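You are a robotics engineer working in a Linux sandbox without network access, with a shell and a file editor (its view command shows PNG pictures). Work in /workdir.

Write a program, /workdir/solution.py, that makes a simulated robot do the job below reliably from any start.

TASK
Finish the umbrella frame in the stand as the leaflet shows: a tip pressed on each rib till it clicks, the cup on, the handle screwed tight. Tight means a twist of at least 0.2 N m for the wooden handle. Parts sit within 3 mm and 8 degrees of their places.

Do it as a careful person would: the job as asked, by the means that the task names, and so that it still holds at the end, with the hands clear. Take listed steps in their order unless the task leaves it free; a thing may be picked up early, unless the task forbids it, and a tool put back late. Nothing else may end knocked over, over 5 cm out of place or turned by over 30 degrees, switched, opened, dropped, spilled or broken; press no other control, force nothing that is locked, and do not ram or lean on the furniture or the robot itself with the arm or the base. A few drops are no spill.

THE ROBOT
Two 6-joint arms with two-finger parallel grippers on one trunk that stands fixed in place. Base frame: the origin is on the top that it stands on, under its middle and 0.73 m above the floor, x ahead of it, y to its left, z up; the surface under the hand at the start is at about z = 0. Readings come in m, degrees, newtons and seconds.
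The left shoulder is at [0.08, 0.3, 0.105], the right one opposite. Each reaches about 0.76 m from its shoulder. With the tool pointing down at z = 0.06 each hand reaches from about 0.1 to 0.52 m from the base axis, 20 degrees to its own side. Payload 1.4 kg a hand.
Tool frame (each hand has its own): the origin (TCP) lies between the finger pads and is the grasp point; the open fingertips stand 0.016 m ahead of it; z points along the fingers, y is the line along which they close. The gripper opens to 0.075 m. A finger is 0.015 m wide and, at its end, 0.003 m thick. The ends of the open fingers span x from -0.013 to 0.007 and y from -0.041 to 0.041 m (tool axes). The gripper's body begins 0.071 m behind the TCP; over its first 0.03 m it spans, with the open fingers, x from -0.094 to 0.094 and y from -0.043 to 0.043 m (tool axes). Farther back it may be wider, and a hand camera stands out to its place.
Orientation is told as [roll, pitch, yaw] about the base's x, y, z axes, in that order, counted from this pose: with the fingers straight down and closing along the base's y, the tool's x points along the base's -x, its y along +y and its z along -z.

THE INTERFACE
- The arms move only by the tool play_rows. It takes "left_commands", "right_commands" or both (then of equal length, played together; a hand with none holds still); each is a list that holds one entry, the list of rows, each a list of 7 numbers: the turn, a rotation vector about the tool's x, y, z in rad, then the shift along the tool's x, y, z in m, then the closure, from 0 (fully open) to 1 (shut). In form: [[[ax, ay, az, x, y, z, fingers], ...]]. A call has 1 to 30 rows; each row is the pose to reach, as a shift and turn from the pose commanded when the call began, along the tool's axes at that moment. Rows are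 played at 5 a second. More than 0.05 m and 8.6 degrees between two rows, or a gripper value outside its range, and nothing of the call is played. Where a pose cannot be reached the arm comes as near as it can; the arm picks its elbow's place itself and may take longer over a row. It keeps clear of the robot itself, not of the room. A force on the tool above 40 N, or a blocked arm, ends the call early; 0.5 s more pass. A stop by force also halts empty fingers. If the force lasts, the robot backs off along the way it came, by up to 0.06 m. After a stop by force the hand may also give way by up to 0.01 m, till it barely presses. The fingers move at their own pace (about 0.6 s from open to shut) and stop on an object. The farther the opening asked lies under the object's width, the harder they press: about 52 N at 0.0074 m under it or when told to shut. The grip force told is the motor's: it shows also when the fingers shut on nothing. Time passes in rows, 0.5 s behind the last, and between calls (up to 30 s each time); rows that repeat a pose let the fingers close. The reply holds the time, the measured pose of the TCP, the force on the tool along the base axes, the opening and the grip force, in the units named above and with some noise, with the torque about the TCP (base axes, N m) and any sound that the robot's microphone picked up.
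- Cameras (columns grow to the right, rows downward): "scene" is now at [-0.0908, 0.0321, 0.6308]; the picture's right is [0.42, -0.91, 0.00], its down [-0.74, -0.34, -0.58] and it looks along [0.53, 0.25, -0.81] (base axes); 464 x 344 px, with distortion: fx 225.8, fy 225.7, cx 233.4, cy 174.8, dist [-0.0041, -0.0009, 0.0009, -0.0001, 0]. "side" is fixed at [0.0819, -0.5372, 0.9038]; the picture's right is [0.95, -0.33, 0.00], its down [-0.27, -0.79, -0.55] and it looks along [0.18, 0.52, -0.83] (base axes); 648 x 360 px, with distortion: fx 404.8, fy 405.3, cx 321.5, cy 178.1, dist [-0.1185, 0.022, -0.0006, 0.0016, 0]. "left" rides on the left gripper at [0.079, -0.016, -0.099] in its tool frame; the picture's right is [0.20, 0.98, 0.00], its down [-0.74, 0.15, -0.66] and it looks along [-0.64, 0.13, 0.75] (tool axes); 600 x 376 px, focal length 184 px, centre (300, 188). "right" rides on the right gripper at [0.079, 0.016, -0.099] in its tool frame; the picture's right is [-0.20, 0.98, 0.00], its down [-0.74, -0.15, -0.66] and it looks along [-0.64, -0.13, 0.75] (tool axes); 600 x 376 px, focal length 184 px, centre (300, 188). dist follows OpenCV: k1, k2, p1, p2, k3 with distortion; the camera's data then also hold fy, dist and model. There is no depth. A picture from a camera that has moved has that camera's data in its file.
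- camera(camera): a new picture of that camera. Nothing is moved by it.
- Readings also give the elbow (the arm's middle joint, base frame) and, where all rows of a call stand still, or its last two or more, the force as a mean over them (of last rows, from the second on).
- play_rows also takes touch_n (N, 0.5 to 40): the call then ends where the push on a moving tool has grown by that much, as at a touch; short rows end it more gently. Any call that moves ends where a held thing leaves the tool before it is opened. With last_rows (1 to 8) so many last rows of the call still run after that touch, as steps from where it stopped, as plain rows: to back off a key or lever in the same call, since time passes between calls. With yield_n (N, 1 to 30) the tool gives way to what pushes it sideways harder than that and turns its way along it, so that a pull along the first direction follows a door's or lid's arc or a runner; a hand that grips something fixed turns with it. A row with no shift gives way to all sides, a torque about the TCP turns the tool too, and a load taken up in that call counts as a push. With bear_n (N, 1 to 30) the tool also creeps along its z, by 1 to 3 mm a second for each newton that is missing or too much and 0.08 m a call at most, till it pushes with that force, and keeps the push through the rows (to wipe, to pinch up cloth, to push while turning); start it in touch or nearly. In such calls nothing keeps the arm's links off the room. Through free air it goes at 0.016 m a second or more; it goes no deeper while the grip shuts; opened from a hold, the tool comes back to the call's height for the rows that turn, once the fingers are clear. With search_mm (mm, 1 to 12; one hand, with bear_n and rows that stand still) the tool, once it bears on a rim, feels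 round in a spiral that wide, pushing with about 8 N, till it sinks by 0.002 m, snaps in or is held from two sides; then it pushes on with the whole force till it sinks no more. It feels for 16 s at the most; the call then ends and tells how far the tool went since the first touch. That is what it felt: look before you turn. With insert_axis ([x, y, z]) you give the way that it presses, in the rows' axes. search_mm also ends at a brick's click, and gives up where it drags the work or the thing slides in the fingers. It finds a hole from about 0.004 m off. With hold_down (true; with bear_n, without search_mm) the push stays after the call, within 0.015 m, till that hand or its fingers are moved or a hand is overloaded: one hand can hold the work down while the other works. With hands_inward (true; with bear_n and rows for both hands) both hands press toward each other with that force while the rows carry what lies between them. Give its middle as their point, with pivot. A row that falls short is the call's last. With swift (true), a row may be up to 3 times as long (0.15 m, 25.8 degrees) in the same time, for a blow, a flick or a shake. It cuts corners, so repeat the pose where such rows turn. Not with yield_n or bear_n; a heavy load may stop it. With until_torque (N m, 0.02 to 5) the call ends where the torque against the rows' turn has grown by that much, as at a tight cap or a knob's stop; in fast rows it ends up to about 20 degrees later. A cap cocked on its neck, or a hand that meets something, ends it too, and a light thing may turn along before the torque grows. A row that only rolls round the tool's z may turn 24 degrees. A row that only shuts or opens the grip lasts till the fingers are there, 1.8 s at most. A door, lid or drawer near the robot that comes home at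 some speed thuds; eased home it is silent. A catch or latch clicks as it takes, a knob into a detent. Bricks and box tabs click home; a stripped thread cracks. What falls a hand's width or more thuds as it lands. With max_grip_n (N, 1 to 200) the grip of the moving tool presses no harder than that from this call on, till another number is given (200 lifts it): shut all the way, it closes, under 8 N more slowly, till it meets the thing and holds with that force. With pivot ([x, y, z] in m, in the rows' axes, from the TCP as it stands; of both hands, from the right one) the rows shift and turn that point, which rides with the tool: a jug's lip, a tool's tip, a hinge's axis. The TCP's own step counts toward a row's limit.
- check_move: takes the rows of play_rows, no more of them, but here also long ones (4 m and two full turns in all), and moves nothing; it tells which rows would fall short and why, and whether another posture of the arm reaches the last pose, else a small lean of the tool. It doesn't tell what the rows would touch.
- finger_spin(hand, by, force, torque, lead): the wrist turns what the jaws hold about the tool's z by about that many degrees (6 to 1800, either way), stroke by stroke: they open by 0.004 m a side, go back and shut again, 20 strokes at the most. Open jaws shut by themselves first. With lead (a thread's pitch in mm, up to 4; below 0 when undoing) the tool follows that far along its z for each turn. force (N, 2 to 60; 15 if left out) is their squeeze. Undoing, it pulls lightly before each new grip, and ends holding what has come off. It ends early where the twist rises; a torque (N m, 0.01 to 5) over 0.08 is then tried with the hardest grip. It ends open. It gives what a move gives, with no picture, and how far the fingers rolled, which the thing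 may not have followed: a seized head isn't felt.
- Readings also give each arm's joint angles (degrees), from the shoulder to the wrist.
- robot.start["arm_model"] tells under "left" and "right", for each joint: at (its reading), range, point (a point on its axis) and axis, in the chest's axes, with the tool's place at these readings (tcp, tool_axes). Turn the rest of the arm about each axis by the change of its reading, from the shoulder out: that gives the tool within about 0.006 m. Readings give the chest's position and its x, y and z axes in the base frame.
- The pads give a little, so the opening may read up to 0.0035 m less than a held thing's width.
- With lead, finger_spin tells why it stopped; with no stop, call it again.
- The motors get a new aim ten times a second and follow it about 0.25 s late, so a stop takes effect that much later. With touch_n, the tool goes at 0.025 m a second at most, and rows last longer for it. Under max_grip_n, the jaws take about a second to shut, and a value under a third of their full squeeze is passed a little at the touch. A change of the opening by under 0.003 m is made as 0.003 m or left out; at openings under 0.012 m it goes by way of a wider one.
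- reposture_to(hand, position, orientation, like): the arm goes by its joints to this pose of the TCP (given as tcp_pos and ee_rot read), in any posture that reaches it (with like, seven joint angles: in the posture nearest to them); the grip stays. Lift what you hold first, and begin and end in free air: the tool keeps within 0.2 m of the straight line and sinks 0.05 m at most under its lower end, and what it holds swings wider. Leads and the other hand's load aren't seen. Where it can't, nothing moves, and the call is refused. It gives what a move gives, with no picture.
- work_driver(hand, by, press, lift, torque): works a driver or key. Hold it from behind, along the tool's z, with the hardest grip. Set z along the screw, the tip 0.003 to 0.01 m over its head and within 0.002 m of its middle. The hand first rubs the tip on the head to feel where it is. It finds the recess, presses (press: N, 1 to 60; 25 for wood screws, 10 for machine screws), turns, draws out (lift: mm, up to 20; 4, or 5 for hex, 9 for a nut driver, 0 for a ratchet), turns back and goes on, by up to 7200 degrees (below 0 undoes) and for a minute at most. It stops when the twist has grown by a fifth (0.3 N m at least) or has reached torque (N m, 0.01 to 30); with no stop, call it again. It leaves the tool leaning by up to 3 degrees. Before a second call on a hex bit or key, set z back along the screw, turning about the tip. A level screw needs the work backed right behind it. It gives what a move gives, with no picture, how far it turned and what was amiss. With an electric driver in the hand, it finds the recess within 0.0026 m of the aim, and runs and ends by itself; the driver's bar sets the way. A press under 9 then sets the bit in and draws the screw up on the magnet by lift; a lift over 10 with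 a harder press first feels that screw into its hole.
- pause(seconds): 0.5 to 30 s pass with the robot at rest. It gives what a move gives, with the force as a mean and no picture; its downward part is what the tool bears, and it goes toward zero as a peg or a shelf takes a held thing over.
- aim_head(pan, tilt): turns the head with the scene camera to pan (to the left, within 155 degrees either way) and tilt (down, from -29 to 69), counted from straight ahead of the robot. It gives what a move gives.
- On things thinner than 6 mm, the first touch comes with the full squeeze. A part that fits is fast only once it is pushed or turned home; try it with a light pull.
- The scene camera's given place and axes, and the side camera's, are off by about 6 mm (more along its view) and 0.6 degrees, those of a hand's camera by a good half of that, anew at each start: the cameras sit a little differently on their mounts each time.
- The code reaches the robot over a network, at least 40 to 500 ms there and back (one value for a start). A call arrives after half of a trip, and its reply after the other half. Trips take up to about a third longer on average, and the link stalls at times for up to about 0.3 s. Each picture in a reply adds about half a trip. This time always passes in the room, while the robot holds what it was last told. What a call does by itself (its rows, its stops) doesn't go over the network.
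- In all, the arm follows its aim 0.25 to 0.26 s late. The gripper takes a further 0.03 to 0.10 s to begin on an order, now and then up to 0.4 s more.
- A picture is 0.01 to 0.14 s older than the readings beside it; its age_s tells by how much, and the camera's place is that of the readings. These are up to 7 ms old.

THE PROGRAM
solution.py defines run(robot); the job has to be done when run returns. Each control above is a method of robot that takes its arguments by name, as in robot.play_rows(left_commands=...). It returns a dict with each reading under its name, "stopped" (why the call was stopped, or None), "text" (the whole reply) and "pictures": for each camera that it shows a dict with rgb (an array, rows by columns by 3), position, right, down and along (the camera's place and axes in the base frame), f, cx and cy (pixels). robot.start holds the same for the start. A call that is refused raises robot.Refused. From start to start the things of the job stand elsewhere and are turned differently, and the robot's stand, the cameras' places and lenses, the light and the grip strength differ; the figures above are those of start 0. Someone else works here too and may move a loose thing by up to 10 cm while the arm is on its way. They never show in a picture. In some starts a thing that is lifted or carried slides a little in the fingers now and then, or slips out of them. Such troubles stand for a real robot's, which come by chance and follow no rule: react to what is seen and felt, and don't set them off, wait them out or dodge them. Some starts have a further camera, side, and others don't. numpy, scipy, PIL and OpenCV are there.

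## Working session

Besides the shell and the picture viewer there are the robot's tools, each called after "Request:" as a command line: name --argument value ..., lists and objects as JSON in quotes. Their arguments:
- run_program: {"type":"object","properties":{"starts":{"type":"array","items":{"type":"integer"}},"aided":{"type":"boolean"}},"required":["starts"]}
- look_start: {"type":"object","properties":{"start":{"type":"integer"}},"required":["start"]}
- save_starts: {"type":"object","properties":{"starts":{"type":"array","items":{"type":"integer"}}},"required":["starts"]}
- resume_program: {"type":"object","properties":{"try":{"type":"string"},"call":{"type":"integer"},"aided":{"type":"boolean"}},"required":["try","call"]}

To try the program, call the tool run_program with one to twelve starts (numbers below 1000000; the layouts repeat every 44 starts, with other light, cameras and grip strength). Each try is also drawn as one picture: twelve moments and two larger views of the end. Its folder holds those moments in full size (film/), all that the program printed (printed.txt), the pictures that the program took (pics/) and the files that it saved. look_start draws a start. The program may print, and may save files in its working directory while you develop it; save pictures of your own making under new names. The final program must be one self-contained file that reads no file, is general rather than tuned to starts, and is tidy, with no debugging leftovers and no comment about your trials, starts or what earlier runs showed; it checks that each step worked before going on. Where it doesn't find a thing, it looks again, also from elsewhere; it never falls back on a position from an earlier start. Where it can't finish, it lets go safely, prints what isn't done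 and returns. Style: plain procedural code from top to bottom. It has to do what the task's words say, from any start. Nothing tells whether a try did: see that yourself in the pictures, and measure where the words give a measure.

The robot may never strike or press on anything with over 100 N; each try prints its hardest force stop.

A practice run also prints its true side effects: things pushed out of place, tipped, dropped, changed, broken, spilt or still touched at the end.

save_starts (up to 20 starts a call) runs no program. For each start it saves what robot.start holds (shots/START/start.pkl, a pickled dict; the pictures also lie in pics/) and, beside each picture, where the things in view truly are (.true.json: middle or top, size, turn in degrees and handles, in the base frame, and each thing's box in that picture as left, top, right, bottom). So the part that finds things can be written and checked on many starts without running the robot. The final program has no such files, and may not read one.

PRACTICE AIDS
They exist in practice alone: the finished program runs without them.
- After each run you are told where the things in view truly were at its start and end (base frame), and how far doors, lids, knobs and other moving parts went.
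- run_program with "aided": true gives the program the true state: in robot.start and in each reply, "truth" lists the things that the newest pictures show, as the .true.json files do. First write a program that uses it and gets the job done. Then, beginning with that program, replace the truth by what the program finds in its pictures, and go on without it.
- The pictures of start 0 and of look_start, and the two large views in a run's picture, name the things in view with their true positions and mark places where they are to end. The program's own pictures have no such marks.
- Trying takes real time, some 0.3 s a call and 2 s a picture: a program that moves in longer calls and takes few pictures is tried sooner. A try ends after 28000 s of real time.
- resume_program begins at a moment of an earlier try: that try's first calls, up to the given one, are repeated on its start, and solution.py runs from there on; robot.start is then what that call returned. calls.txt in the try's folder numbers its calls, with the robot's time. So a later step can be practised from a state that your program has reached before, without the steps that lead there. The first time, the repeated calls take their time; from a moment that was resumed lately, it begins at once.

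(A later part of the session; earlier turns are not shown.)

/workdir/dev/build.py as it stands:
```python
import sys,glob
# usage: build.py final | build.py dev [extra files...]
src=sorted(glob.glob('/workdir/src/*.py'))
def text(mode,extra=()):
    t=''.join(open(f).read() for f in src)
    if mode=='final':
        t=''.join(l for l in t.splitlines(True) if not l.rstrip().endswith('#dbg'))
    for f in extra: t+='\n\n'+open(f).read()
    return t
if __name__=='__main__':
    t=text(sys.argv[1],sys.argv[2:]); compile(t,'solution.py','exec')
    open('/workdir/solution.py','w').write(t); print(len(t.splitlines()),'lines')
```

```bash
cd /workdir && sed -n 1310,1810p solution.py
```

```text
        within = (low < middle_of(part)[:2]).all() and (middle_of(part)[:2] < high).all()
        return within and any(visible(view, part_balls(part)[:, :3] + UP * 0.005).mean() > 0.7 for view in views)

    for kind in COUNT if views else ():
        loose = COUNT[kind] - (len(WORLD["tipped"]) if kind == "tip" else kind in WORLD["on stud"])
        loose -= sum(arm["held"] is not None and arm["held"]["kind"] == kind for arm in ARM.values())
        found = [refine(views, poses) if close else poses[0] for poses in find_parts(views, kind, low, high, loose)] if loose else []
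        found = [part for part in found if part["score"] > 0.45 * math.sqrt(sum(norm(middle_of(part) - spot) < 0.02 for spot in WORLD["refuted"]))]
        unseen = [part for part in WORLD["parts"] if part["kind"] == kind and all(norm(middle_of(part) - middle_of(new)) > 0.015 for new in found)]
        found += [dict(part, score=part["score"] * (0.5 if in_sight(part) else 1)) for part in unseen if not (close and in_sight(part))]
        WORLD["parts"] = [part for part in WORLD["parts"] if part["kind"] != kind] + sorted(found, key=lambda part: -part["score"])[:loose]


def survey(views, beyond=0.0):
    """Finds the boards and the loose parts on the table in front of the robot, the parts also this far beyond its sides."""
    low, high = np.array([-0.05, -0.55]), np.array([WORLD["wall"], 0.6])
    WORLD["boards"] = find_boards(views, low, high, 0.003, [(size, np.radians(np.arange(-90, 90, 2)), None) for size in BOARD_SIZES])
    update_parts(views, low - (beyond / 3, beyond), high + (0, beyond), close=False)


def overview(pan=0, tilt=55):
    """A picture from the head, placed by the stand."""
    take(LINK["robot"].aim_head(pan=pan, tilt=tilt))
    view = picture_from("scene")
    fitted, score = fit_to_stand(view, WORLD["stand"], (0.007, 0.011))
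    return fitted if score > 0.15 else view


def inspect(part, side):
    """Renews what is known around a part by two looks from above; returns the part as it is now, or None if it is gone."""
    spot = middle_of(part)
    views = views_of(spot, 2, side)
    if not views:
        part["score"] *= 0.5
        return part
    WORLD["parts"] = [other for other in WORLD["parts"] if other is not part]
    for i, board in enumerate(WORLD["boards"]):
        if (np.abs((spot - board["centre"]) @ rz(board["yaw"]))[:2] - np.array(board["size"]) / 2).max() < 0.04:
            tried = (board["size"], board["yaw"] + np.radians(np.arange(-5, 5.1, 1)), board)
            WORLD["boards"][i] = find_boards(views, board["centre"][:2] - 0.14, board["centre"][:2] + 0.14, 0.0015, [tried])[0]
    update_parts(views, spot[:2] - 0.075, spot[:2] + 0.075, close=True)
    near = [other for other in WORLD["parts"] if other["kind"] == part["kind"] and norm(middle_of(other) - spot) < 0.03]
    if not near:
        WORLD["refuted"].append(spot)
        WORLD["lost"] = spot
    return min(near, key=lambda other: norm(middle_of(other) - spot), default=None)


def views_of(spot, count, favoured=None):
    """Pictures of a spot on the table from above and from directions well apart, by whichever hand gets a good look."""
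    def cost(option):
        return option[0] + sum(0.5 * max(0.0, 0.65 - angle_between(option[3], spot - view["p"])) for view in views)

    room, options, views = obstacles(), [], []
    for side, turn, lean, height, short in itertools.product(SIGN, np.arange(-7, 9) * math.pi / 8, (-0.7, -0.4, -0.1, 0.2, 0.5, 0.8),
                                                             (0.07, 0.12, 0.17, 0.24), (-0.08, -0.03, 0.02, 0.08, 0.16, 0.24)):
        yaw = yaw_of(spot - arm_base(side)) + turn
        q = joints_for(side, spot - short * heading(yaw) + UP * height, tool_axes(yaw, lean))
        if comfort(side, q, WIDEST, room) > 0.4 and clearance(side, q, WIDEST, room) > 0.016:
            view = view_from(side, q, PARKED)
            sight = spot - view["p"]
            if angle_between(sight, view["R"][:, 2]) < 36 * DEG:
                hidden = 1 - visible(view, spot + UP * 0.005 + 0.012 * np.array(LYING[:20:4])).mean()
                awkward = 0.05 * (side != favoured) + 0.015 * turn ** 2 + 0.03 * RANDOM.random()
                options.append((norm(sight) + 0.15 * angle_between(sight, -UP) + 0.4 * hidden + awkward, side, q, sight))
    for _ in range(count + 4):
        if options and len(views) < count:
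            _, side, q, _ = min(options, key=cost)
            options = [option for option in options if option[1] != side or norm(option[2] - q) > 0.35]
            if norm((tool(OTHER[side])[0] - spot)[:2]) < 0.2:
                park(OTHER[side])
            if travel(side, q, WIDEST):
                views.append(look(side))
    return views


def search(kind, near=None):
    """Looks for a part that isn't where it was: near a spot, from the head, and last with the hands all over the table."""
    def found():
        return any(part["kind"] == kind and part["score"] > 0.2 for part in WORLD["parts"])

    views = [] if near is None else views_of(near * [1, 1, 0], 2)
    for side in SIGN:
        park(side)
    survey([overview()] + views, beyond=0.15)
    spots = [WORLD["stand"] + (x, y, 0) for x, y in ((0, 0.09), (0, -0.09), (0.17, 0.12), (0.1, -0.2))]
    spots += [np.array([x, y, 0.0]) for x, y in ((0.13, 0.14), (0.13, -0.14), (0.2, 0.36), (0.2, -0.36), (0.45, 0.38), (0.42, -0.38))]
    for spot in spots:
        if not found():
            update_parts(views_of(spot, 1), spot[:2] - 0.2, spot[:2] + 0.2, close=False)
    if not found() and WORLD["refuted"]:
        WORLD["refuted"].clear()
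        return search(kind)
    return found()


def get_ready():
    """Finds the stand, the room and the parts, and calibrates both arms; tells whether that worked."""
    for side in SIGN:
        raise_arm(side)
    for pan, tilt in ((0, 55), (12, 50), (-12, 60), (0, 40)):
        take(LINK["robot"].aim_head(pan=pan, tilt=tilt))
        scene = picture_from("scene")
        WORLD["stand"], score = find_stand(scene)
        if score > 0.15:
            break
    else:
        return False
    WORLD["wall"] = find_wall(scene) - 0.005
    WORLD["leaflet"] = find_leaflet([scene], WORLD["stand"] + (0.13, -0.05, 0), 0.12, 0.005)[0]
    views = []
    for side in SIGN:
        views += calibrate_arm(side)
        park(side)
    if min(len(arm["seen"]) for arm in ARM.values()) < 2:
        return False
    views = recentre(views)
    scene = overview()
    WORLD["wall"] = find_wall(scene) - 0.005
    WORLD["leaflet"] = find_leaflet([scene], WORLD["leaflet"][0], 0.03, 0.002)[0]
    survey([scene] + views)
    return True


# ---------------------------------------------------------------- choosing grasps and poses

PAD_POINT, JAW = np.array([-0.001, 0.0, 0.006]), np.array([0.0, 1.0, 0.0])
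APPROACH, HOVER = 0.04, 0.016
# Turn of the jaws from square across a part, and the share of its grip's height at which they take it.
# The usual hold comes first; the last ones take it by its ends or by its shank, which serves only to lay it elsewhere.
HOLDS = [(skew, 1.0) for skew in (0, -13, 13, -27, 27, -40, 40, -54, 54, 66, 78, 90, 102, 114)] + [(skew, 0.3) for skew in (0, -27, 27)]
# Shift of the part on the pads, spare opening, clearance of the fingers and merit: from a roomy grasp to a tight one.
GRASPS = ((0.0, 0.02, 0.004, 1.0), (0.0, 0.012, 0.003, 0.8), (0.0, 0.008, 0.0015, 0.5), (0.003, 0.006, 0.0008, 0.25),
          (0.0, 0.0045, 0.0002, 0.12), (0.0045, 0.006, -0.0005, 0.05))


def comfort(side, q, opening, room, held=None, fingers=True):
    """How far a pose is from obstacles and from the joints' ends: 1 at best, under 0 where it can't be taken."""
    free = (slack(q) - 3 * DEG) / (15 * DEG)
    return free if free < 0 else min(1.0, free, (clearance(side, q, opening, room, held, fingers) - 0.003) / 0.012)


def is_standing(part):
    return part["axis"][2] > 0.75


def grasp_axes(part, skew):
    """Tool axes for taking a part, each with how much it is to be preferred; skew turns the jaws from square across it."""
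    axis = part["axis"]
    if abs(axis[2]) > 0.75:
        tilt = turn_onto(UP, axis * np.sign(axis[2]))
        return [(tilt @ rz(yaw * DEG) @ rx(skew * DEG) @ tool_axes(0, lean * DEG), 1 - abs(lean - 28) / 150)
                for yaw in range(0, 360, 15) for lean in (-30, -15, 0, 18, 28, 40) if abs(skew) < 20]
    tilt = turn_onto(heading(yaw_of(axis)), axis) if abs(skew) > 60 else np.eye(3)
    return [(tilt @ rz(yaw_of(axis) + flip + skew * DEG) @ rx(roll * DEG) @ tool_axes(0, lean * DEG), 1 - abs(lean + 5) / 150 - abs(roll) / 50)
            for flip in (0, math.pi) for lean in range(-35, 46, 10) for roll in ((0, -12, 12, -24, 24) if abs(skew) < 20 else (0,))]


def grasp_with(part, share, R, room):
    """The pose with these axes that has the part between the pads and the fingers clear of what is under and around it."""
    by_ends = abs(part["axis"] @ R[:, 1]) > 0.9
    for pad, spare, margin, merit in GRASPS:
        p = (middle_of(part) if by_ends else point_of(part, share * SHAPES[part["kind"]]["grip"][0])) - R @ (PAD_POINT + [pad, 0, 0])
        x, y, z, r = part_balls(in_tool(part, p, R)).T
        between = (x - r < 0.007) & (x + r > -0.015) & (z - r < 0.016)
        low, high = (y - r)[between].min(), (y + r)[between].max()
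        p, opening = p + R[:, 1] * (low + high) / 2, min(high - low + spare, WIDEST)
        balls = np.vstack([fingers_at(p, R, opening), fingers_at(p, R, high - low - 0.002)])
        rise = (support_under(balls[:, :3], balls[:, 3] + margin) + balls[:, 3] - balls[:, 2]).max()
        x, _, z = PAD_POINT + [pad, 0, 0] - R[2] * max(rise, 0)
        balls[:, 2] += max(rise, 0)
        if z < 0.0135 and z - 0.0175 < x < 0.0045 and min(gap(balls, room), apart(balls, BODY)) > margin:
            return dict(p=p + UP * max(rise, 0), R=R, opening=opening, touches=rise > -0.001, merit=merit)
    return None


def picks(part, holds=HOLDS[:1]):
    """The ways in which the arms can pick a part up."""
    around, room, found = obstacles(part, floor=False), obstacles(part), []
    for skew, share, R, liking in [(*hold, *axes) for hold in holds for axes in grasp_axes(part, hold[0])]:
        sides = [side for side in SIGN if slack(joints_for(side, grip_point(part), R)) > 0 and (share == 1 or not is_standing(part))]
        grasp = sides and grasp_with(part, share, R, around)
        for side in sides if grasp else ():
            low = comfort(side, joints_for(side, grasp["p"], R), grasp["opening"], room, fingers=False)
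            for back in (UP, unit(UP * 0.3 - R[:, 2])) if low > 0 else ():
                high = comfort(side, joints_for(side, grasp["p"] + back * APPROACH, R), grasp["opening"], room)
                if high > 0 and gap(fingers_at(grasp["p"] + back * 0.015, R, grasp["opening"]), around) > 0:
                    failures = sum(old["side"] == side and norm(old["p"] - grasp["p"]) < 0.015 and norm(rotvec(old["R"].T @ R)) < 17 * DEG
                                   for old in WORLD["failed"])
                    merit = liking * (1 - abs(math.sin(2 * skew * DEG)) * 0.6) * (0.1 + min(low, high, grasp["merit"])) * 0.3 ** failures
                    found.append(dict(grasp, part=part, side=side, back=back, skew=skew, rough=share < 1 or abs(skew) > 45, merit=merit))
                    break
    return found


def lean_of(held):
    """How far the tool leans when it holds this part upright."""
    return math.atan2(-held["axis"][0], -held["axis"][2])


def usual_hold(kind, lean):
    """A part in the tool's frame, held so that it is upright when the tool leans by this much."""
    axis = tool_axes(0, lean)[2]
    return dict(kind=kind, axis=axis, base=PAD_POINT + [0, 0, 0.003] - axis * SHAPES[kind]["grip"][0])


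def over(held, target, yaw, height):
    """The tool pose that holds a part upright on a target's axis, its lower end at this height."""
    R = tool_axes(yaw, lean_of(held))
    R = turn_onto(R @ held["axis"], UP) @ R
    return top_of(target) * [1, 1, 0] + UP * height - R @ held["base"], R


def installs(side, held, target):
    """The headings under which an arm can put what it holds onto a target, with their merits, the best first."""
    shape, room, found = SHAPES[held["kind"]], obstacles(target), []
    for yaw in np.radians(np.arange(0, 360, 12)):
        low, high = (joints_for(side, *over(held, target, yaw, z)) for z in (shape["seat"], top_of(target)[2] + APPROACH))
        if min(slack(low), slack(high)) > 0:
            merit = min(comfort(side, q, shape["grip"][1] + 0.012, room) for q in (low, high))
            if merit > 0 and held["kind"] == "tip":
                pressed = bearing(side, low, grip_point(held), -26 * UP)
                merit = min(merit, 0.5 + slack(pressed) / (20 * DEG), 0.5 + apart(arm_balls(side, pressed, 0.0)[:HAND_BALLS + 8], BODY) / 0.04)
            if merit > 0:
                found.append((merit + 0.2 * min(slack(low), 0.6) - 0.1 * abs(low[4] - math.pi / 2) * min(merit, 1), yaw))
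    return sorted(found, reverse=True)


def install_merit(side, held, target):
    """The best merit of installing a part that is held about like this."""
    step = round(lean_of(held) / (10 * DEG))
    key = (side, held["kind"], step, target, len(WORLD["tipped"]))
    if key not in WORLD["installs"]:
        WORLD["installs"][key] = max([0.0] + [merit for merit, _ in installs(side, usual_hold(held["kind"], step * 10 * DEG), target)])
    return WORLD["installs"][key]


def open_targets(kind):
    """Where a part may go next: the first four tips go on neighbouring ribs."""
    if kind != "tip":
        return ["stud"]
    done = WORLD["tipped"]
    return [k for k in range(8) if k not in done and (not 0 < len(done) < 4 or {(k - 1) % 8, (k + 1) % 8} & done)]


def hardness(target):
    """How hard it would be to put the tips that lie on the table onto a rib; they are held from the side."""
    held = usual_hold("tip", 80 * DEG)
    ease = [install_merit("left" if part["base"][1] > -0.05 else "right", held, target) for part in WORLD["parts"]
            if part["kind"] == "tip" and not is_standing(part) and target != "stud"]
    return 1 - float(np.minimum(ease, 1).mean()) if ease else 0.0


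def direct_merit(pick):
    """How good a pick is for taking its part straight to the frame; 0 where that can't be done."""
    held = in_tool(pick["part"], pick["p"], pick["R"])
    if pick["rough"] or abs(pick["skew"]) > 20:
        return 0.0
    return pick["merit"] * min(1.0, max(install_merit(pick["side"], held, target) for target in open_targets(held["kind"])))


def unlike(options, most):
    """The first so many options, leaving out those that hold the tool much as an earlier one does."""
    kept = []
    for option in options:
        if len(kept) < most and all(other["side"] != option["side"] or norm(rotvec(other["R"].T @ option["R"])) > 14 * DEG for other in kept):
            kept.append(option)
    return kept


def best_picks(parts):
    """The best picks among these parts: first those that lead straight to the frame, and standing parts before lying ones."""
    def rank(pick):
        return -pick["value"] * (1 + 3 * is_standing(pick["part"])) * min(1.0, pick["part"]["score"] / 0.4) ** 4

    found = []
    for part in parts:
        for holds in (HOLDS[:1], HOLDS[1:]):
            options = [dict(pick, value=max(direct_merit(pick), 0.2 * pick["merit"])) for pick in picks(part, holds)]
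            found += options
            if any(pick["value"] > 0.5 for pick in options):
                break
    return unlike(sorted(found, key=rank), 12)


def pushes(part):
    """Ways to push a part into the open with the shut fingers, the best first."""
    room, balls, middle, ways, found = obstacles(part), part_balls(part), middle_of(part), [], []
    floor = float(support_under(balls[:, :3]).min())
    for way in map(heading, np.arange(12) * math.pi / 6):
        course = middle * [1, 1, 0] + np.outer((0.015, 0.03, 0.045, 0.06), way) + UP * (floor + 0.005)
        if gap(np.c_[course, np.full(4, 0.002)], room) > 0:
            above = np.array([[*course[-1, :2], 0.06, 0.0]])
            reach = min(norm(course[-1] - arm_base(side)) for side in SIGN)
            openness = min(gap(above, room), apart(above, BODY)) / 0.06 - 0.3 * (support_under(course[-1], 0.03) > floor)
            ways.append((openness - 4 * abs(reach - 0.33) + 0.2 * RANDOM.random(), way))
    for yaw, lean, spin in itertools.product(np.radians(np.arange(0, 360, 20)), (0, 0.4, 0.75, 1.0), np.arange(4) * math.pi / 2):
        R = tool_axes(yaw, lean) @ rz(spin)
        fingers = fingers_at(0 * UP, R, 0.0)
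        lowest = fingers[(fingers[:, 2] - fingers[:, 3]).argmin()]
        at = middle * [1, 1, 0] - lowest[:3] + UP * (floor + lowest[3] + 0.002)
        sides = [side for side in SIGN if slack(joints_for(side, at, R)) > 0]
        for openness, way in ways if sides else ():
            first = next(p for p in at - np.outer(np.arange(0.008, 0.2, 0.003), way) if apart(fingers + np.r_[p, 0], balls) > 0.004)
            stops = [first + UP * APPROACH, first, first + way * 0.03, first + way * 0.06]
            for side in sides if min(gap(fingers + np.r_[p, 0], room) for p in stops) > 0.001 else ():
                merit = min(comfort(side, joints_for(side, p, R), 0.0, room, fingers=False) for p in stops)
                if merit > 0:
                    merit = openness + 0.5 * merit - 0.3 * lean - 10 * norm(first - at)
                    found.append(dict(side=side, R=R, first=first, last=stops[-1], merit=merit))
    return unlike(sorted(found, key=lambda push: -push["merit"]), 20)


def set_downs(side, held, picked):
    """Tool poses that lay the held part on a free spot of the table about as it was picked, with their merits, the best first."""
    axis, room, found = picked @ held["axis"], obstacles(), []
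    top = axis if axis[2] > 0.75 else unit(np.cross(axis, picked[:, 1] if abs(held["axis"][1]) < 0.9 else np.cross(UP, axis)))
    level = turn_onto(top * np.sign(top[2]), UP) @ picked
    for tried in range(900):
        if tried == 600 and found:
            break
        spot = np.array([RANDOM.uniform(0.12, 0.55), RANDOM.uniform(-0.42, 0.42), 0.0])
        R = rz(RANDOM.uniform(0, 2 * math.pi)) @ (level if tried < 600 else picked)
        if support_under(spot, 0.055) == 0 and gap(np.array([[*spot[:2], 0.06, 0.05]]), room) > 0:
            p = spot - R @ middle_of(held) + UP * resting(held["kind"], R @ held["axis"], spot[None])[0]
            merit = min(comfort(side, joints_for(side, p + UP * z, R), 0.05, room, fingers=False) for z in (0.005, APPROACH))
            if merit > 0.2:
                found.append((merit - 0.5 * norm(spot - tool(side)[0]), p, R))
    found = sorted(found, key=lambda f: -f[0])[:40]
    return sorted(((0.1 * merit + max([0.0, *map(direct_merit, picks(in_world(held, p, R)))]), p, R) for merit, p, R in found), key=lambda f: -f[0])


def watch_merit(side, q, target, points):
    """How well this arm's camera would see points of what the other hand holds, across that hand's own view."""
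    view = dict(view_from(side, q, joints_now(OTHER[side])), target=target)
    eye, (p, R) = view["p"], tool(OTHER[side])
    cross = norm(np.cross(unit((points[0] - eye) * [1, 1, 0]), unit((points[0] - p - R @ ARM[OTHER[side]]["mount"][0]) * [1, 1, 0])))
    stand = visible(view, stand_sites(eye - WORLD["stand"])[::4, :3] + WORLD["stand"] + unit(eye - WORLD["stand"]) * 0.02).mean()
    return visible(view, points).mean() ** 2 * min(1.0, stand / 0.6) ** 2 * (0.3 + 0.7 * cross) * 0.16 / max(norm(points[0] - eye), 0.16)


def watch_poses(side, target, points):
    """Joint values from which an arm can watch these points and leaves the other room to press, with their merits, the best first."""
    other, here = OTHER[side], joints_now(side)
    solids, balls = obstacles(arm=other)
    pressing = [arm_balls(other, bearing(other, joints_now(other), 0 * UP, -force * UP), 0.0)[:HAND_BALLS + 2] for force in (0, 7, 14)]
    room, found = (solids, np.vstack([balls, np.vstack(pressing) + [0, 0, -0.015, 0.008]])), []
    if ARM[side]["opening"] == WIDEST and clearance(side, here, WIDEST, room) > 0.01:
        found.append((1.2 * watch_merit(side, here, target, points), here))
    for bearing_to, far, rise, aside, lean in itertools.product(np.radians(np.arange(0, 360, 20)), (0.15, 0.19, 0.24), (0.2, 0.5),
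                                                                (-0.6, 0, 0.6), (0.55, 0.85)):
        R = tool_axes(bearing_to + aside, lean)
        eye = points[0] - far * (math.cos(rise) * heading(bearing_to) - math.sin(rise) * UP)
        q = joints_for(side, eye - R @ ARM[side]["mount"][0], R)
        if slack(q) > 5 * DEG and clearance(side, q, WIDEST, room) > 0.014:
            found.append((watch_merit(side, q, target, points), q))
    return sorted(found, key=lambda f: -f[0])


# ---------------------------------------------------------------- picking up and setting down

def still_held(side):
    """Whether the fingers hold anything; if not, the part counts as lost."""
    if ARM[side]["held"] and LINK["reply"][side + "_grip_width"] < 0.003:
        ARM[side]["held"], WORLD["lost"] = None, tool(side)[0]
        calibrate(side)
    return ARM[side]["held"] is not None


def look_again(side, part, reach, level=None):
    """A part's place across the line of sight, or on a known level, as the hand that is to take it sees it; None if it isn't there."""
    view = look(side)
    axes = turn_onto(UP, middle_of(part) - view["p"])
    across = level_grid((-reach, -reach), (reach * 1.01, reach * 1.01), 0.001).reshape(-1, 3) @ axes.T
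    found, scores = track([view], [part], across, (0.002, 0.002, 0.02, 0.1))
    sight, clear = unit(grip_point(found) - view["p"]), scores[0] > 0.08 and shows(view, found) > 0.2
    beyond = sight @ (grip_point(found) - grip_point(part)) if level is None or sight[2] > -0.5 else (grip_point(found)[2] - level) / sight[2]
    found["base"] = found["base"] - beyond * sight
    return found if clear else None


def touch_down(side, height):
    """Lowers the tool to where it should touch, and on in steps that outweigh the joints' friction till it rests; then eases the push."""
    step, push = 0.002 + 0.03 * norm(tool(side)[0] - arm_base(side)) ** 2, 0.0
    for down in (max(tool(side)[0][2] - height, 0.0) + 0.004, step, step, step):
        before = tool(side)[0][2]
        if not creep(side, -UP * down):
            return False
        sunk = before - tool(side)[0][2]
        push += down - sunk
        if sunk < 0.25 * down or tool(side)[0][2] < height - 0.012:
            break
    return creep(side, UP * 0.85 * max(push, 0.001))


def come_down(side, p, R, back, floor=None):
    """Lowers the tool onto a place; where it is to touch the table with its origin at a floor height, that corrects the arm's offsets."""
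    if not (slide(side, p + back * 0.024, R) and settle(side, p + back * 0.012, R, 0.001, 4, back)):
        return False
    if floor is None or back[2] < 1:
        if not creep(side, p - tool(side)[0]):
            return False
    if floor is not None:
        if not touch_down(side, p[2]):
            return False
        if tool(side)[0][2] - floor < 0.008:
            ARM[side]["cal"][8] -= tool(side)[0][2] - floor
    return True


def close_on(pick):
    """Brings the fingers round a part, checks by a picture that it is between the pads, and shuts them; returns what they hold.
    A hold that is well off the planned one serves only to lay the part elsewhere."""
    side, R, offset = pick["side"], pick["R"], pick["p"] - grip_point(pick["part"])
    floor, level = (pick["p"][2], grip_point(pick["part"])[2]) if pick["touches"] else (None, None)
    part, drift = look_again(side, pick["part"], 0.01), np.zeros(3)
    for allowed in (0.0025, 0.003, 0.0075):
        aim = part and grip_point(part) + offset - drift
        part = part and come_down(side, aim, R, pick["back"], floor) and look_again(side, part, 0.006, level)
        if not part:
            break
        miss, drift = (tool(side)[0] - offset - grip_point(part)) @ R, 0.8 * (tool(side)[0] - aim) * [1, 1, 0]
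        off = max(math.hypot(miss[0], miss[2]), abs(miss[1])) / (1 if part["kind"] == "tip" else 1.5)
        if off < allowed:
            pick["rough"] |= off > 0.0045
            held = dict(squared(in_tool(part, *tool(side))), trust=0.3 if is_standing(part) else 0.2)
            return held if grip(side, 0.0, max_grip_n=20 if part["kind"] == "cup" else 200) > 0.004 else None
        slide(side, tool(side)[0] + pick["back"] * 0.018, R)
    return None


def turned(held, turn):
    """A part turned about where it is gripped."""
    axis = rot(turn) @ held["axis"]
    return dict(held, axis=axis, base=grip_point(held) - axis * SHAPES[held["kind"]]["grip"][0])


def squared(held):
    """A part as the shut pads set it: in their middle and square to them, or for a tip on its round end only a little more so."""
    skew = math.asin(held["axis"][1])
    if abs(skew) > 64 * DEG:
        return held
    held = turned(held, unit(np.cross(JAW, held["axis"])) * skew * (0.3 if held["kind"] == "tip" else 0.9))
    return dict(held, base=held["base"] - JAW * grip_point(held))


def reach_for(pick):
    """Brings the open hand over a part, if it can go on down from there; tells whether it arrived."""
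    start, low = (joints_for(pick["side"], pick["p"] + pick["back"] * far, pick["R"]) for far in (APPROACH, 0))
    arrived = travel(pick["side"], start, pick["opening"], [low])
    if not arrived:
        WORLD["failed"].append(pick)
    return arrived


def pick_up(pick):
    """Takes the part under the hand and lifts it; tells whether the hand then holds it."""
    side, arm = pick["side"], ARM[pick["side"]]
    arm["held"], arm["picked"] = close_on(pick), pick
    if arm["held"]:
        WORLD["parts"] = [part for part in WORLD["parts"] if part is not pick["part"]]
    elif arm["opening"] == 0:
        grip(side, pick["opening"])
    p, R = tool(side)
    if p[2] < pick["p"][2] + 0.01:
        slide(side, p + UP * 0.014, R)
    slide(side, pick["p"] + pick["back"] * APPROACH, R)
    calibrate(side)
    if not still_held(side):
        WORLD["failed"].append(pick)
    return still_held(side)


def set_down(side):
    """Lays the held part on a free spot of the table, or else where it came from, and lets go; tells whether the hand is then empty."""
    arm, pick = ARM[side], ARM[side]["picked"]
    for merit, p, R in set_downs(side, arm["held"], pick["R"])[:8] + [(0.0, pick["p"], pick["R"])]:
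        if travel(side, joints_for(side, p + UP * APPROACH, R), then=[joints_for(side, p, R)]) and still_held(side):
            slide(side, p + UP * 0.012, R)
            touch_down(side, p[2])
            if still_held(side):
                WORLD["parts"].append(dict(in_world(arm["held"], p, R), score=0.7))
                arm["held"] = None
                grip(side, min(WIDEST, LINK["reply"][side + "_grip_width"] + 0.012))
                slide(side, p + UP * APPROACH, R)
        if not still_held(side):
            return True
    return False


def nudge(part):
    """Pushes a part that the fingers can't get round a little way into the open; tells whether that was done."""
    for push in pushes(part):
        side, R, first, last = (push[key] for key in ("side", "R", "first", "last"))
        if travel(side, joints_for(side, first + UP * APPROACH, R), 0.0, [joints_for(side, p, R) for p in (first, last)]):
            come_down(side, first - UP * 0.002, R, UP, first[2] - 0.002)
            if norm(tool(side)[0] - first) < 0.012 and slide(side, last, R, step=0.005):
                part["base"] = part["base"] + 0.8 * (last - first)
            slide(side, tool(side)[0] + UP * APPROACH, R)
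            calibrate(side)
            return True
```

```bash
cd /workdir && sed -n 1810,2200p solution.py
```

```text
            return True
    return False


# ---------------------------------------------------------------- putting parts on the frame

# The forces with which a tip is pressed, each with that of a sway that frees it where it jams.
PRESSES = ((18, 0), (20, 3), (25, 4), (30, 5))
# A tip that is more than this above its seat has not clicked.
PROUD = 0.002


def watch(side, target, elsewhere=False):
    """Brings this arm's camera to where it sees what the other hand brings onto a rib or the stud."""
    points = top_of(target) + np.outer((0.005, 0.009, 0.013, 0.017), UP)
    options = [(merit, q, norm(true_pose(side, q)[0] - tool(side)[0])) for merit, q in watch_poses(side, target, points)]
    options = [(merit, q, far) for merit, q, far in options if far > 0.05 or not elsewhere]
    return any(far < 0.001 or travel(side, q, WIDEST, make_room=False) for merit, q, far in options[:4])


def measure_held(side, target, afresh):
    """Measures with both hands' cameras, against the stand, where the held part is; tells whether both saw it.
    Its axis is measured only afresh, and changed the less the more it is trusted."""
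    (own, other), held = look_from_both(side), ARM[side]["held"]
    if not other:
        return False
    for view in filter(None, (own, other) if afresh else ()):
        learn_from(view)
    own = own or look(side)
    p, R = own["tool"]
    hand = {side: (p, R, LINK["reply"][side + "_grip_width"])}
    views = [dict(view, target=target, hands=view["hands"] | hand) for view in (own, other)]
    turns, reach, tilt = [0 * JAW], 0.004, 0.03
    if afresh:
        turns += [JAW * a * DEG for a in (-32, -24, -16, -8, 8, 16, 24, 32)] + [np.cross(JAW, held["axis"]) * a * DEG for a in (-10, 10)]
        reach, tilt = 0.007, 0.025 if held["trust"] > 0.25 else 0.1
    shifts = level_grid((-reach, -reach), (reach * 1.01, reach * 1.01), 0.001).reshape(-1, 3)[:, [0, 2, 1]] @ R.T
    part, scores = track(views, [in_world(turned(held, turn), p, R) for turn in turns], shifts, (0.004, 0.004, tilt, tilt), held["trust"])
    if scores[0] < 0.06 or scores[1] < 0.12:
        return False
    seen, entry = in_tool(part, *tool(side)), SHAPES[part["kind"]]["mouth"] + 0.003
    axis = (seen if afresh else held)["axis"]
    held.update(axis=axis, base=point_of(seen, entry) - entry * axis)
    return True


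def hover(side):
    """Brings the held part over one of its open places; returns that place and the hand's heading, or None."""
    held = ARM[side]["held"]
    options = [(min(merit, 0.7) + 0.1 * merit + 0.5 * hardness(target), target, yaw) for target in open_targets(held["kind"])
               for merit, yaw in installs(side, held, target)[:3]]
    for merit, target, yaw in sorted(options, key=lambda option: -option[0])[:5]:
        top = top_of(target)[2]
        high, low = (joints_for(side, *over(held, target, yaw, z)) for z in (top + APPROACH, SHAPES[held["kind"]]["seat"]))
        arrived = travel(side, high, then=[low]) and slide(side, *over(held, target, yaw, top + HOVER), step=0.006)
        if not still_held(side):
            break
        if arrived:
            return target, yaw
    return None


def line_up(side, target, yaw):
    """Sets the held part upright just over its place, as the cameras confirm; tells whether that worked."""
    held, afresh = ARM[side]["held"], True
    shape = SHAPES[held["kind"]]
    for attempt in range(8):
        if not measure_held(side, target, afresh):
            afresh = True
            if attempt > 4 or not still_held(side) or not watch(OTHER[side], target, elsewhere=attempt > 0):
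                return False
            continue
        part, top = in_world(held, *tool(side)), top_of(target)
        miss, upright = point_of(part, shape["mouth"]) - top, part["axis"][2] > math.cos(3 * DEG)
        if norm(miss[:2]) < 0.0006 + 0.0001 * attempt and 0 < miss[2] < 0.008 and upright:
            return True
        p, R = over(held, target, yaw, top[2] + 0.0045 - shape["mouth"])
        if comfort(side, joints_for(side, *over(held, target, yaw, shape["seat"])), 0.0, obstacles(target)) < -0.1:
            return False
        if not ((upright or slide(side, p + UP * 0.012, R)) and settle(side, p, R, 0.0005)):
            return False
        afresh = part["axis"][2] < math.cos(10 * DEG)
    return False


def height_of(side):
    return in_world(ARM[side]["held"], *tool(side))["base"][2]


def bear_down(side, line, force, sway=0.0):
    """Pushes the held part with a force down the vertical through a tool pose, swaying it to all sides with another.
    The push leans a little toward the stand's middle, so that the stand doesn't rock."""
    held, (p, R) = ARM[side]["held"], line
    q = joints_for(side, np.r_[p[:2], tool(side)[0][2]], R)
    aside = [sway * heading(k * math.pi / 6) for k in range(14 if sway else 0)] + [0 * UP] * 3
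    inward = 0.08 * force * unit((WORLD["stand"] - p) * [1, 1, 0])
    points = [bearing(side, q, grip_point(held), push + inward - force * UP) for push in aside]
    if force > 10 and not is_parked(OTHER[side]) and not reachable(side, through(side, points)):
        ease_off(side)
        park(OTHER[side])
    play(side, through(side, points, step=0.02, turn=5 * DEG))


def rise(side):
    p, R = tool(side)
    slide(side, p + UP * 0.028, R, step=0.008)


def height_on(side, target):
    """How high the cameras see the held part on its rib or the stud: infinite if it is beside that, None if they don't see it."""
    if not (still_held(side) and measure_held(side, target, False)):
        return None
    part = in_world(ARM[side]["held"], *tool(side))
    shape = SHAPES[part["kind"]]
    beside = norm((point_of(part, shape["mouth"] + 0.002) - top_of(target))[:2]) > 0.0022 or part["base"][2] < shape["seat"] - 0.003
    return math.inf if beside else part["base"][2]


def slip_on(side, target, yaw):
    """Lowers the held part over the end of its rib or the stud; tells whether it has caught."""
    kind = ARM[side]["held"]["kind"]
    for attempt in range(4):
        if not line_up(side, target, yaw):
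            return False
        line, aim = tool(side), height_of(side)
        while aim > SHAPES[kind]["caught"] - 0.008 and height_of(side) - aim < 0.005 and creep(side, -UP * 0.006):
            aim -= 0.006
        for force in (4, 8) if kind == "tip" else ():
            bear_down(side, line, force)
        if (height_on(side, target) or math.inf) < SHAPES[kind]["caught"]:
            return True
        ease_off(side)
        rise(side)
        if not still_held(side):
            break
        ARM[side]["held"]["trust"] /= 3
        if attempt:
            watch(OTHER[side], target, elsewhere=True)
    return False


def press(side, target, steps):
    """Presses the held tip down its rib with these forces and sways till it clicks or is seen to be home; tells whether it kept to the rib."""
    line, LINK["heard"] = tool(side), ""
    for force, sway in steps:
        bear_down(side, line, force, sway)
        astray = norm((tool(side)[0] - line[0])[:2]) > 0.009
        ease_off(side)
        if "snap" in LINK["heard"] or "click" in LINK["heard"]:
            break
        height = height_on(side, target)
        if height == math.inf or astray and not height:
            return False
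        if not still_held(side) or height and height < SHAPES["tip"]["seat"] + PROUD:
            break
    return True


def sits(view, kind, target):
    """How far above its seat a view shows a part on the frame, and how clearly."""
    shifts = np.outer(np.arange(-0.002, 0.014, 0.001), UP)
    part, scores = track([dict(view, target=target)], [seated(kind, target)], shifts, (0.0004, 0.003, 0.02, 0.02))
    return part["base"][2] - SHAPES[kind]["seat"], scores[0]


def release(side, kind, target):
    """Lets go of a part on the frame and looks at it; tells how far above its seat it is, or None if it isn't there."""
    ease_off(side)
    ARM[side]["held"] = None
    grip(side, SHAPES[kind]["grip"][1] + 0.018)
    rise(side)
    for attempt in range(3):
        if attempt:
            watch(OTHER[side], target, elsewhere=True)
        for view in filter(None, look_from_both(side)[::-1]):
            height, score = sits(view, kind, target)
            if score > 0.2:
                return height
    return None


def regrip(target, height):
    """Takes hold from above of a tip that stands on its rib at this height; returns the hand that has it, or None."""
    options = [(min(merit, 0.7) - 0.4 * lean + 0.1 * RANDOM.random(), side, usual_hold("tip", lean), yaw) for side in SIGN
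               for lean in np.radians([28, 40, 55, 75]) for merit, yaw in installs(side, usual_hold("tip", lean), target)[:2]]
    for merit, side, held, yaw in sorted(options, key=lambda option: -option[0])[:6]:
        high, low = (joints_for(side, *over(held, target, yaw, z)) for z in (RIB_TOP + APPROACH, SHAPES["tip"]["seat"]))
        if not (travel(side, high, 0.03, [low]) and slide(side, *over(held, target, yaw, height + 0.024)) and watch(OTHER[side], target)):
            continue
        for view in filter(None, look_from_both(side)):
            learn_from(view)
        if settle(side, *over(held, target, yaw, height), 0.001) and grip(side, 0.0, max_grip_n=200) > 0.004:
            tip = dict(kind="tip", base=top_of(target) + UP * (height - RIB_TOP), axis=UP)
            ARM[side]["held"] = dict(in_tool(tip, *tool(side)), trust=0.3)
            return side
        grip(side, 0.03)
        rise(side)
    return None


def put_on(side, target, yaw):
    """Slips the held part onto its place and presses a tip down; tells whether it is on there or has left the hand."""
    held = ARM[side]["held"]
    steps = PRESSES[:2 if lean_of(held) > 60 * DEG else None]
    for _ in range(3):
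        if not (still_held(side) and slip_on(side, target, yaw)):
            break
        if held["kind"] != "tip" or press(side, target, steps):
            return True
        rise(side)
        held["trust"] /= 3
    return not still_held(side)


def fit(side, target, yaw):
    """Puts the held part on the frame and lets go, and presses a tip again if it stands proud; tells whether the part is there."""
    kind = ARM[side]["held"]["kind"]
    if not put_on(side, target, yaw):
        return False
    for attempt in range(4):
        height = release(side, kind, target)
        if height is None:
            WORLD["tipped"].discard(target)
            WORLD["lost"] = top_of(target)
            return False
        WORLD.pop("lost", None)
        if kind != "tip":
            WORLD["on stud"].append(kind)
            return True
        WORLD["tipped"].add(target)
        if height < PROUD:
            return True
        side = attempt < 3 and regrip(target, SHAPES["tip"]["seat"] + height)
        if not side:
            break
        press(side, target, PRESSES)
    WORLD["proud"].append(target)
    return True


# ---------------------------------------------------------------- screwing the handle tight

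# The torque readings include up to 0.15 N m of the joints' friction, so they have to show well over the 0.2 N m asked for.
TIGHT, TIGHT_ENOUGH = 0.46, 0.36


def round_handle(side, lean, yaws):
    """Joint values that keep the pads on either side of the handle under these headings of the hand."""
    axis = tool_axes(0, lean)[2]
    held = dict(kind="handle", axis=axis, base=PAD_POINT / 2 - axis * SHAPES["handle"]["grip"][0])
    return [joints_for(side, *over(held, "stud", yaw, SHAPES["handle"]["seat"] + 0.004)) for yaw in yaws]


def stroke_plans():
    """Arm, lean and first and last heading for turning the handle, the best first: a long stroke with a steep hand."""
    room, plans = obstacles("stud"), []
    for side, lean in itertools.product(SIGN, np.radians([30, 35, 40, 45, 55, 65, 75])):
        yaws = yaw_of(WORLD["stand"] - arm_base(side)) + np.radians(np.arange(50, -51, -5))
        free = [comfort(side, q, WIDEST, room) > 0.2 for q in round_handle(side, lean, yaws)]
        runs = [[yaw for yaw, _ in run] for is_free, run in itertools.groupby(zip(yaws, free), lambda pair: pair[1]) if is_free]
        plans += [(run[0] - run[-1] - 1.5 * lean, side, lean, run[0], run[-1]) for run in runs if len(run) > 6]
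    return [plan[1:] for plan in sorted(plans, reverse=True)]


def swing(side, lean, start, end, **options):
    """Swings the hand round the handle from one heading to another; tells whether it got there."""
    points = led(side, round_handle(side, lean, np.linspace(start, end, 2 + int(abs(end - start) / (7 * DEG)))))[1::2]
    return play(side, through(side, points + points[-1:]), **options)


def stroke(side, lean, start, end):
    """Turns the handle clockwise, in small steps once it resists; tells the greatest twist that was felt, or None for empty fingers."""
    if grip(side, 0.0, max_grip_n=30) < 0.02:
        return None
    yaw = end if swing(side, lean, start, end, until_torque=0.15) else end + angle_between(tool(side)[1][:, 1], heading(end + math.pi / 2))
    twist = LINK["reply"][side + "_moment"][2]
    while yaw > end + 3 * DEG and twist < TIGHT and swing(side, lean, yaw, yaw - 3 * DEG, max_grip_n=200):
        yaw, twist = yaw - 3 * DEG, max(twist, LINK["reply"][side + "_moment"][2])
    ease_off(side)
    grip(side, 0.056)
    anchor(side)
    swing(side, lean, yaw, start)
    return twist


def screw_tight():
    """Screws the handle down stroke by stroke; tells whether it is tight."""
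    for side, lean, start, end in stroke_plans()[:6]:
        middle = (start + end) / 2
        sweep = round_handle(side, lean, (middle, start, middle, end))
        p, R = true_pose(side, sweep[0])
        away = p - 0.04 * heading(middle) - UP * 0.005
        if not (park(OTHER[side]) and slack(joints_for(side, away, R)) > 0 and travel(side, joints_for(side, away, R), WIDEST, sweep)):
            continue
        twists = []
        if slide(side, p, R) and swing(side, lean, middle, start):
            while len(twists) * (start - end) < 7 * 2 * math.pi and not is_tight(twists):
                twist = stroke(side, lean, start, end)
                if twist is None:
                    break
                twists.append(twist)
        grip(side, WIDEST)
        swing(side, lean, start, middle)
        slide(side, away, R)
        view = look_at_stand(side)
        if is_tight(twists) and (not view or sits(view, "handle", "stud")[0] < 0.0025):
            print("Handle tightened; the twist read %.2f N m." % max(twists))
            return True
    return False


def is_tight(twists):
    """Whether the last stroke reached the full twist, or the last two enough of it before the pads slipped."""
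    return bool(twists) and twists[-1] >= TIGHT or len(twists) > 1 and min(twists[-2:]) >= TIGHT_ENOUGH


# ---------------------------------------------------------------- the job

def fetch(kind):
    """Gets a part of this kind into a hand; returns that hand, or None."""
    misses = 0
    for attempt in range(30):
        if "lost" in WORLD or all(part["kind"] != kind for part in WORLD["parts"]):
            if not search(kind, WORLD.pop("lost", None)):
                return None
        parts = [part for part in WORLD["parts"] if part["kind"] == kind]
        plan = (best_picks(parts) or [dict(part=parts[attempt % len(parts)], side=None, value=0.0)])[0]
        part = inspect(plan["part"], plan["side"])
        options = best_picks([part]) if part else []
        on_peg = part and kind == "tip" and is_standing(part)
        if part and not on_peg and (not options or misses > 2) and nudge(part):
            misses = 0
        elif options and (options[0]["value"] > 0.5 * plan["value"] or attempt % 3 == 2):
            pick = next(filter(reach_for, options), None)
            if pick and pick_up(pick):
                return pick["side"]
            misses += 1 if pick else 3
    return None


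def mount(kind):
    """Fetches a part of this kind and fits it on the frame; tells whether that worked."""
    for attempt in range(6):
        side = fetch(kind)
        if side is None:
            return False
        for _ in range(2):
            place = still_held(side) and not ARM[side]["picked"]["rough"] and hover(side)
            if place and watch(OTHER[side], place[0]) and fit(side, *place):
                return True
        if still_held(side) and not set_down(side):
            return False
    return False


def let_go():
    """Lays down whatever is still in a hand and takes both arms out of the way."""
    for side in SIGN:
        if still_held(side):
            set_down(side)
    for side in (*SIGN, *SIGN):
        if "leaflet" in WORLD:
            park(side)


def assemble():
    """Does the leaflet's steps in their order, as far as they work."""
    steps = ["tip"] * COUNT["tip"] + ["cup", "handle"]
    WORLD["tight"] = get_ready() and all(map(mount, steps)) and screw_tight()


def left_undone():
    missing = ["%d of the tips" % (COUNT["tip"] - len(WORLD["tipped"]))] if len(WORLD["tipped"]) < COUNT["tip"] else []
    missing += ["pressing the tip on rib %d till it clicks" % rib for rib in WORLD["proud"]]
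    missing += ["the " + kind for kind in ("cup", "handle") if kind not in WORLD["on stud"]]
    return missing + ([] if WORLD["tight"] else ["screwing the handle tight"])


def run(robot):
    begin(robot)
    try:
        assemble()
    except robot.Refused as refusal:
        print("The robot refused a move:", refusal)
    finally:
        let_go()
        print("Not done: %s." % "; ".join(left_undone()) if left_undone() else "The frame is finished.")
```

```bash
cd /workdir && python3 dev/build.py dev
```

```text
2284 lines
```

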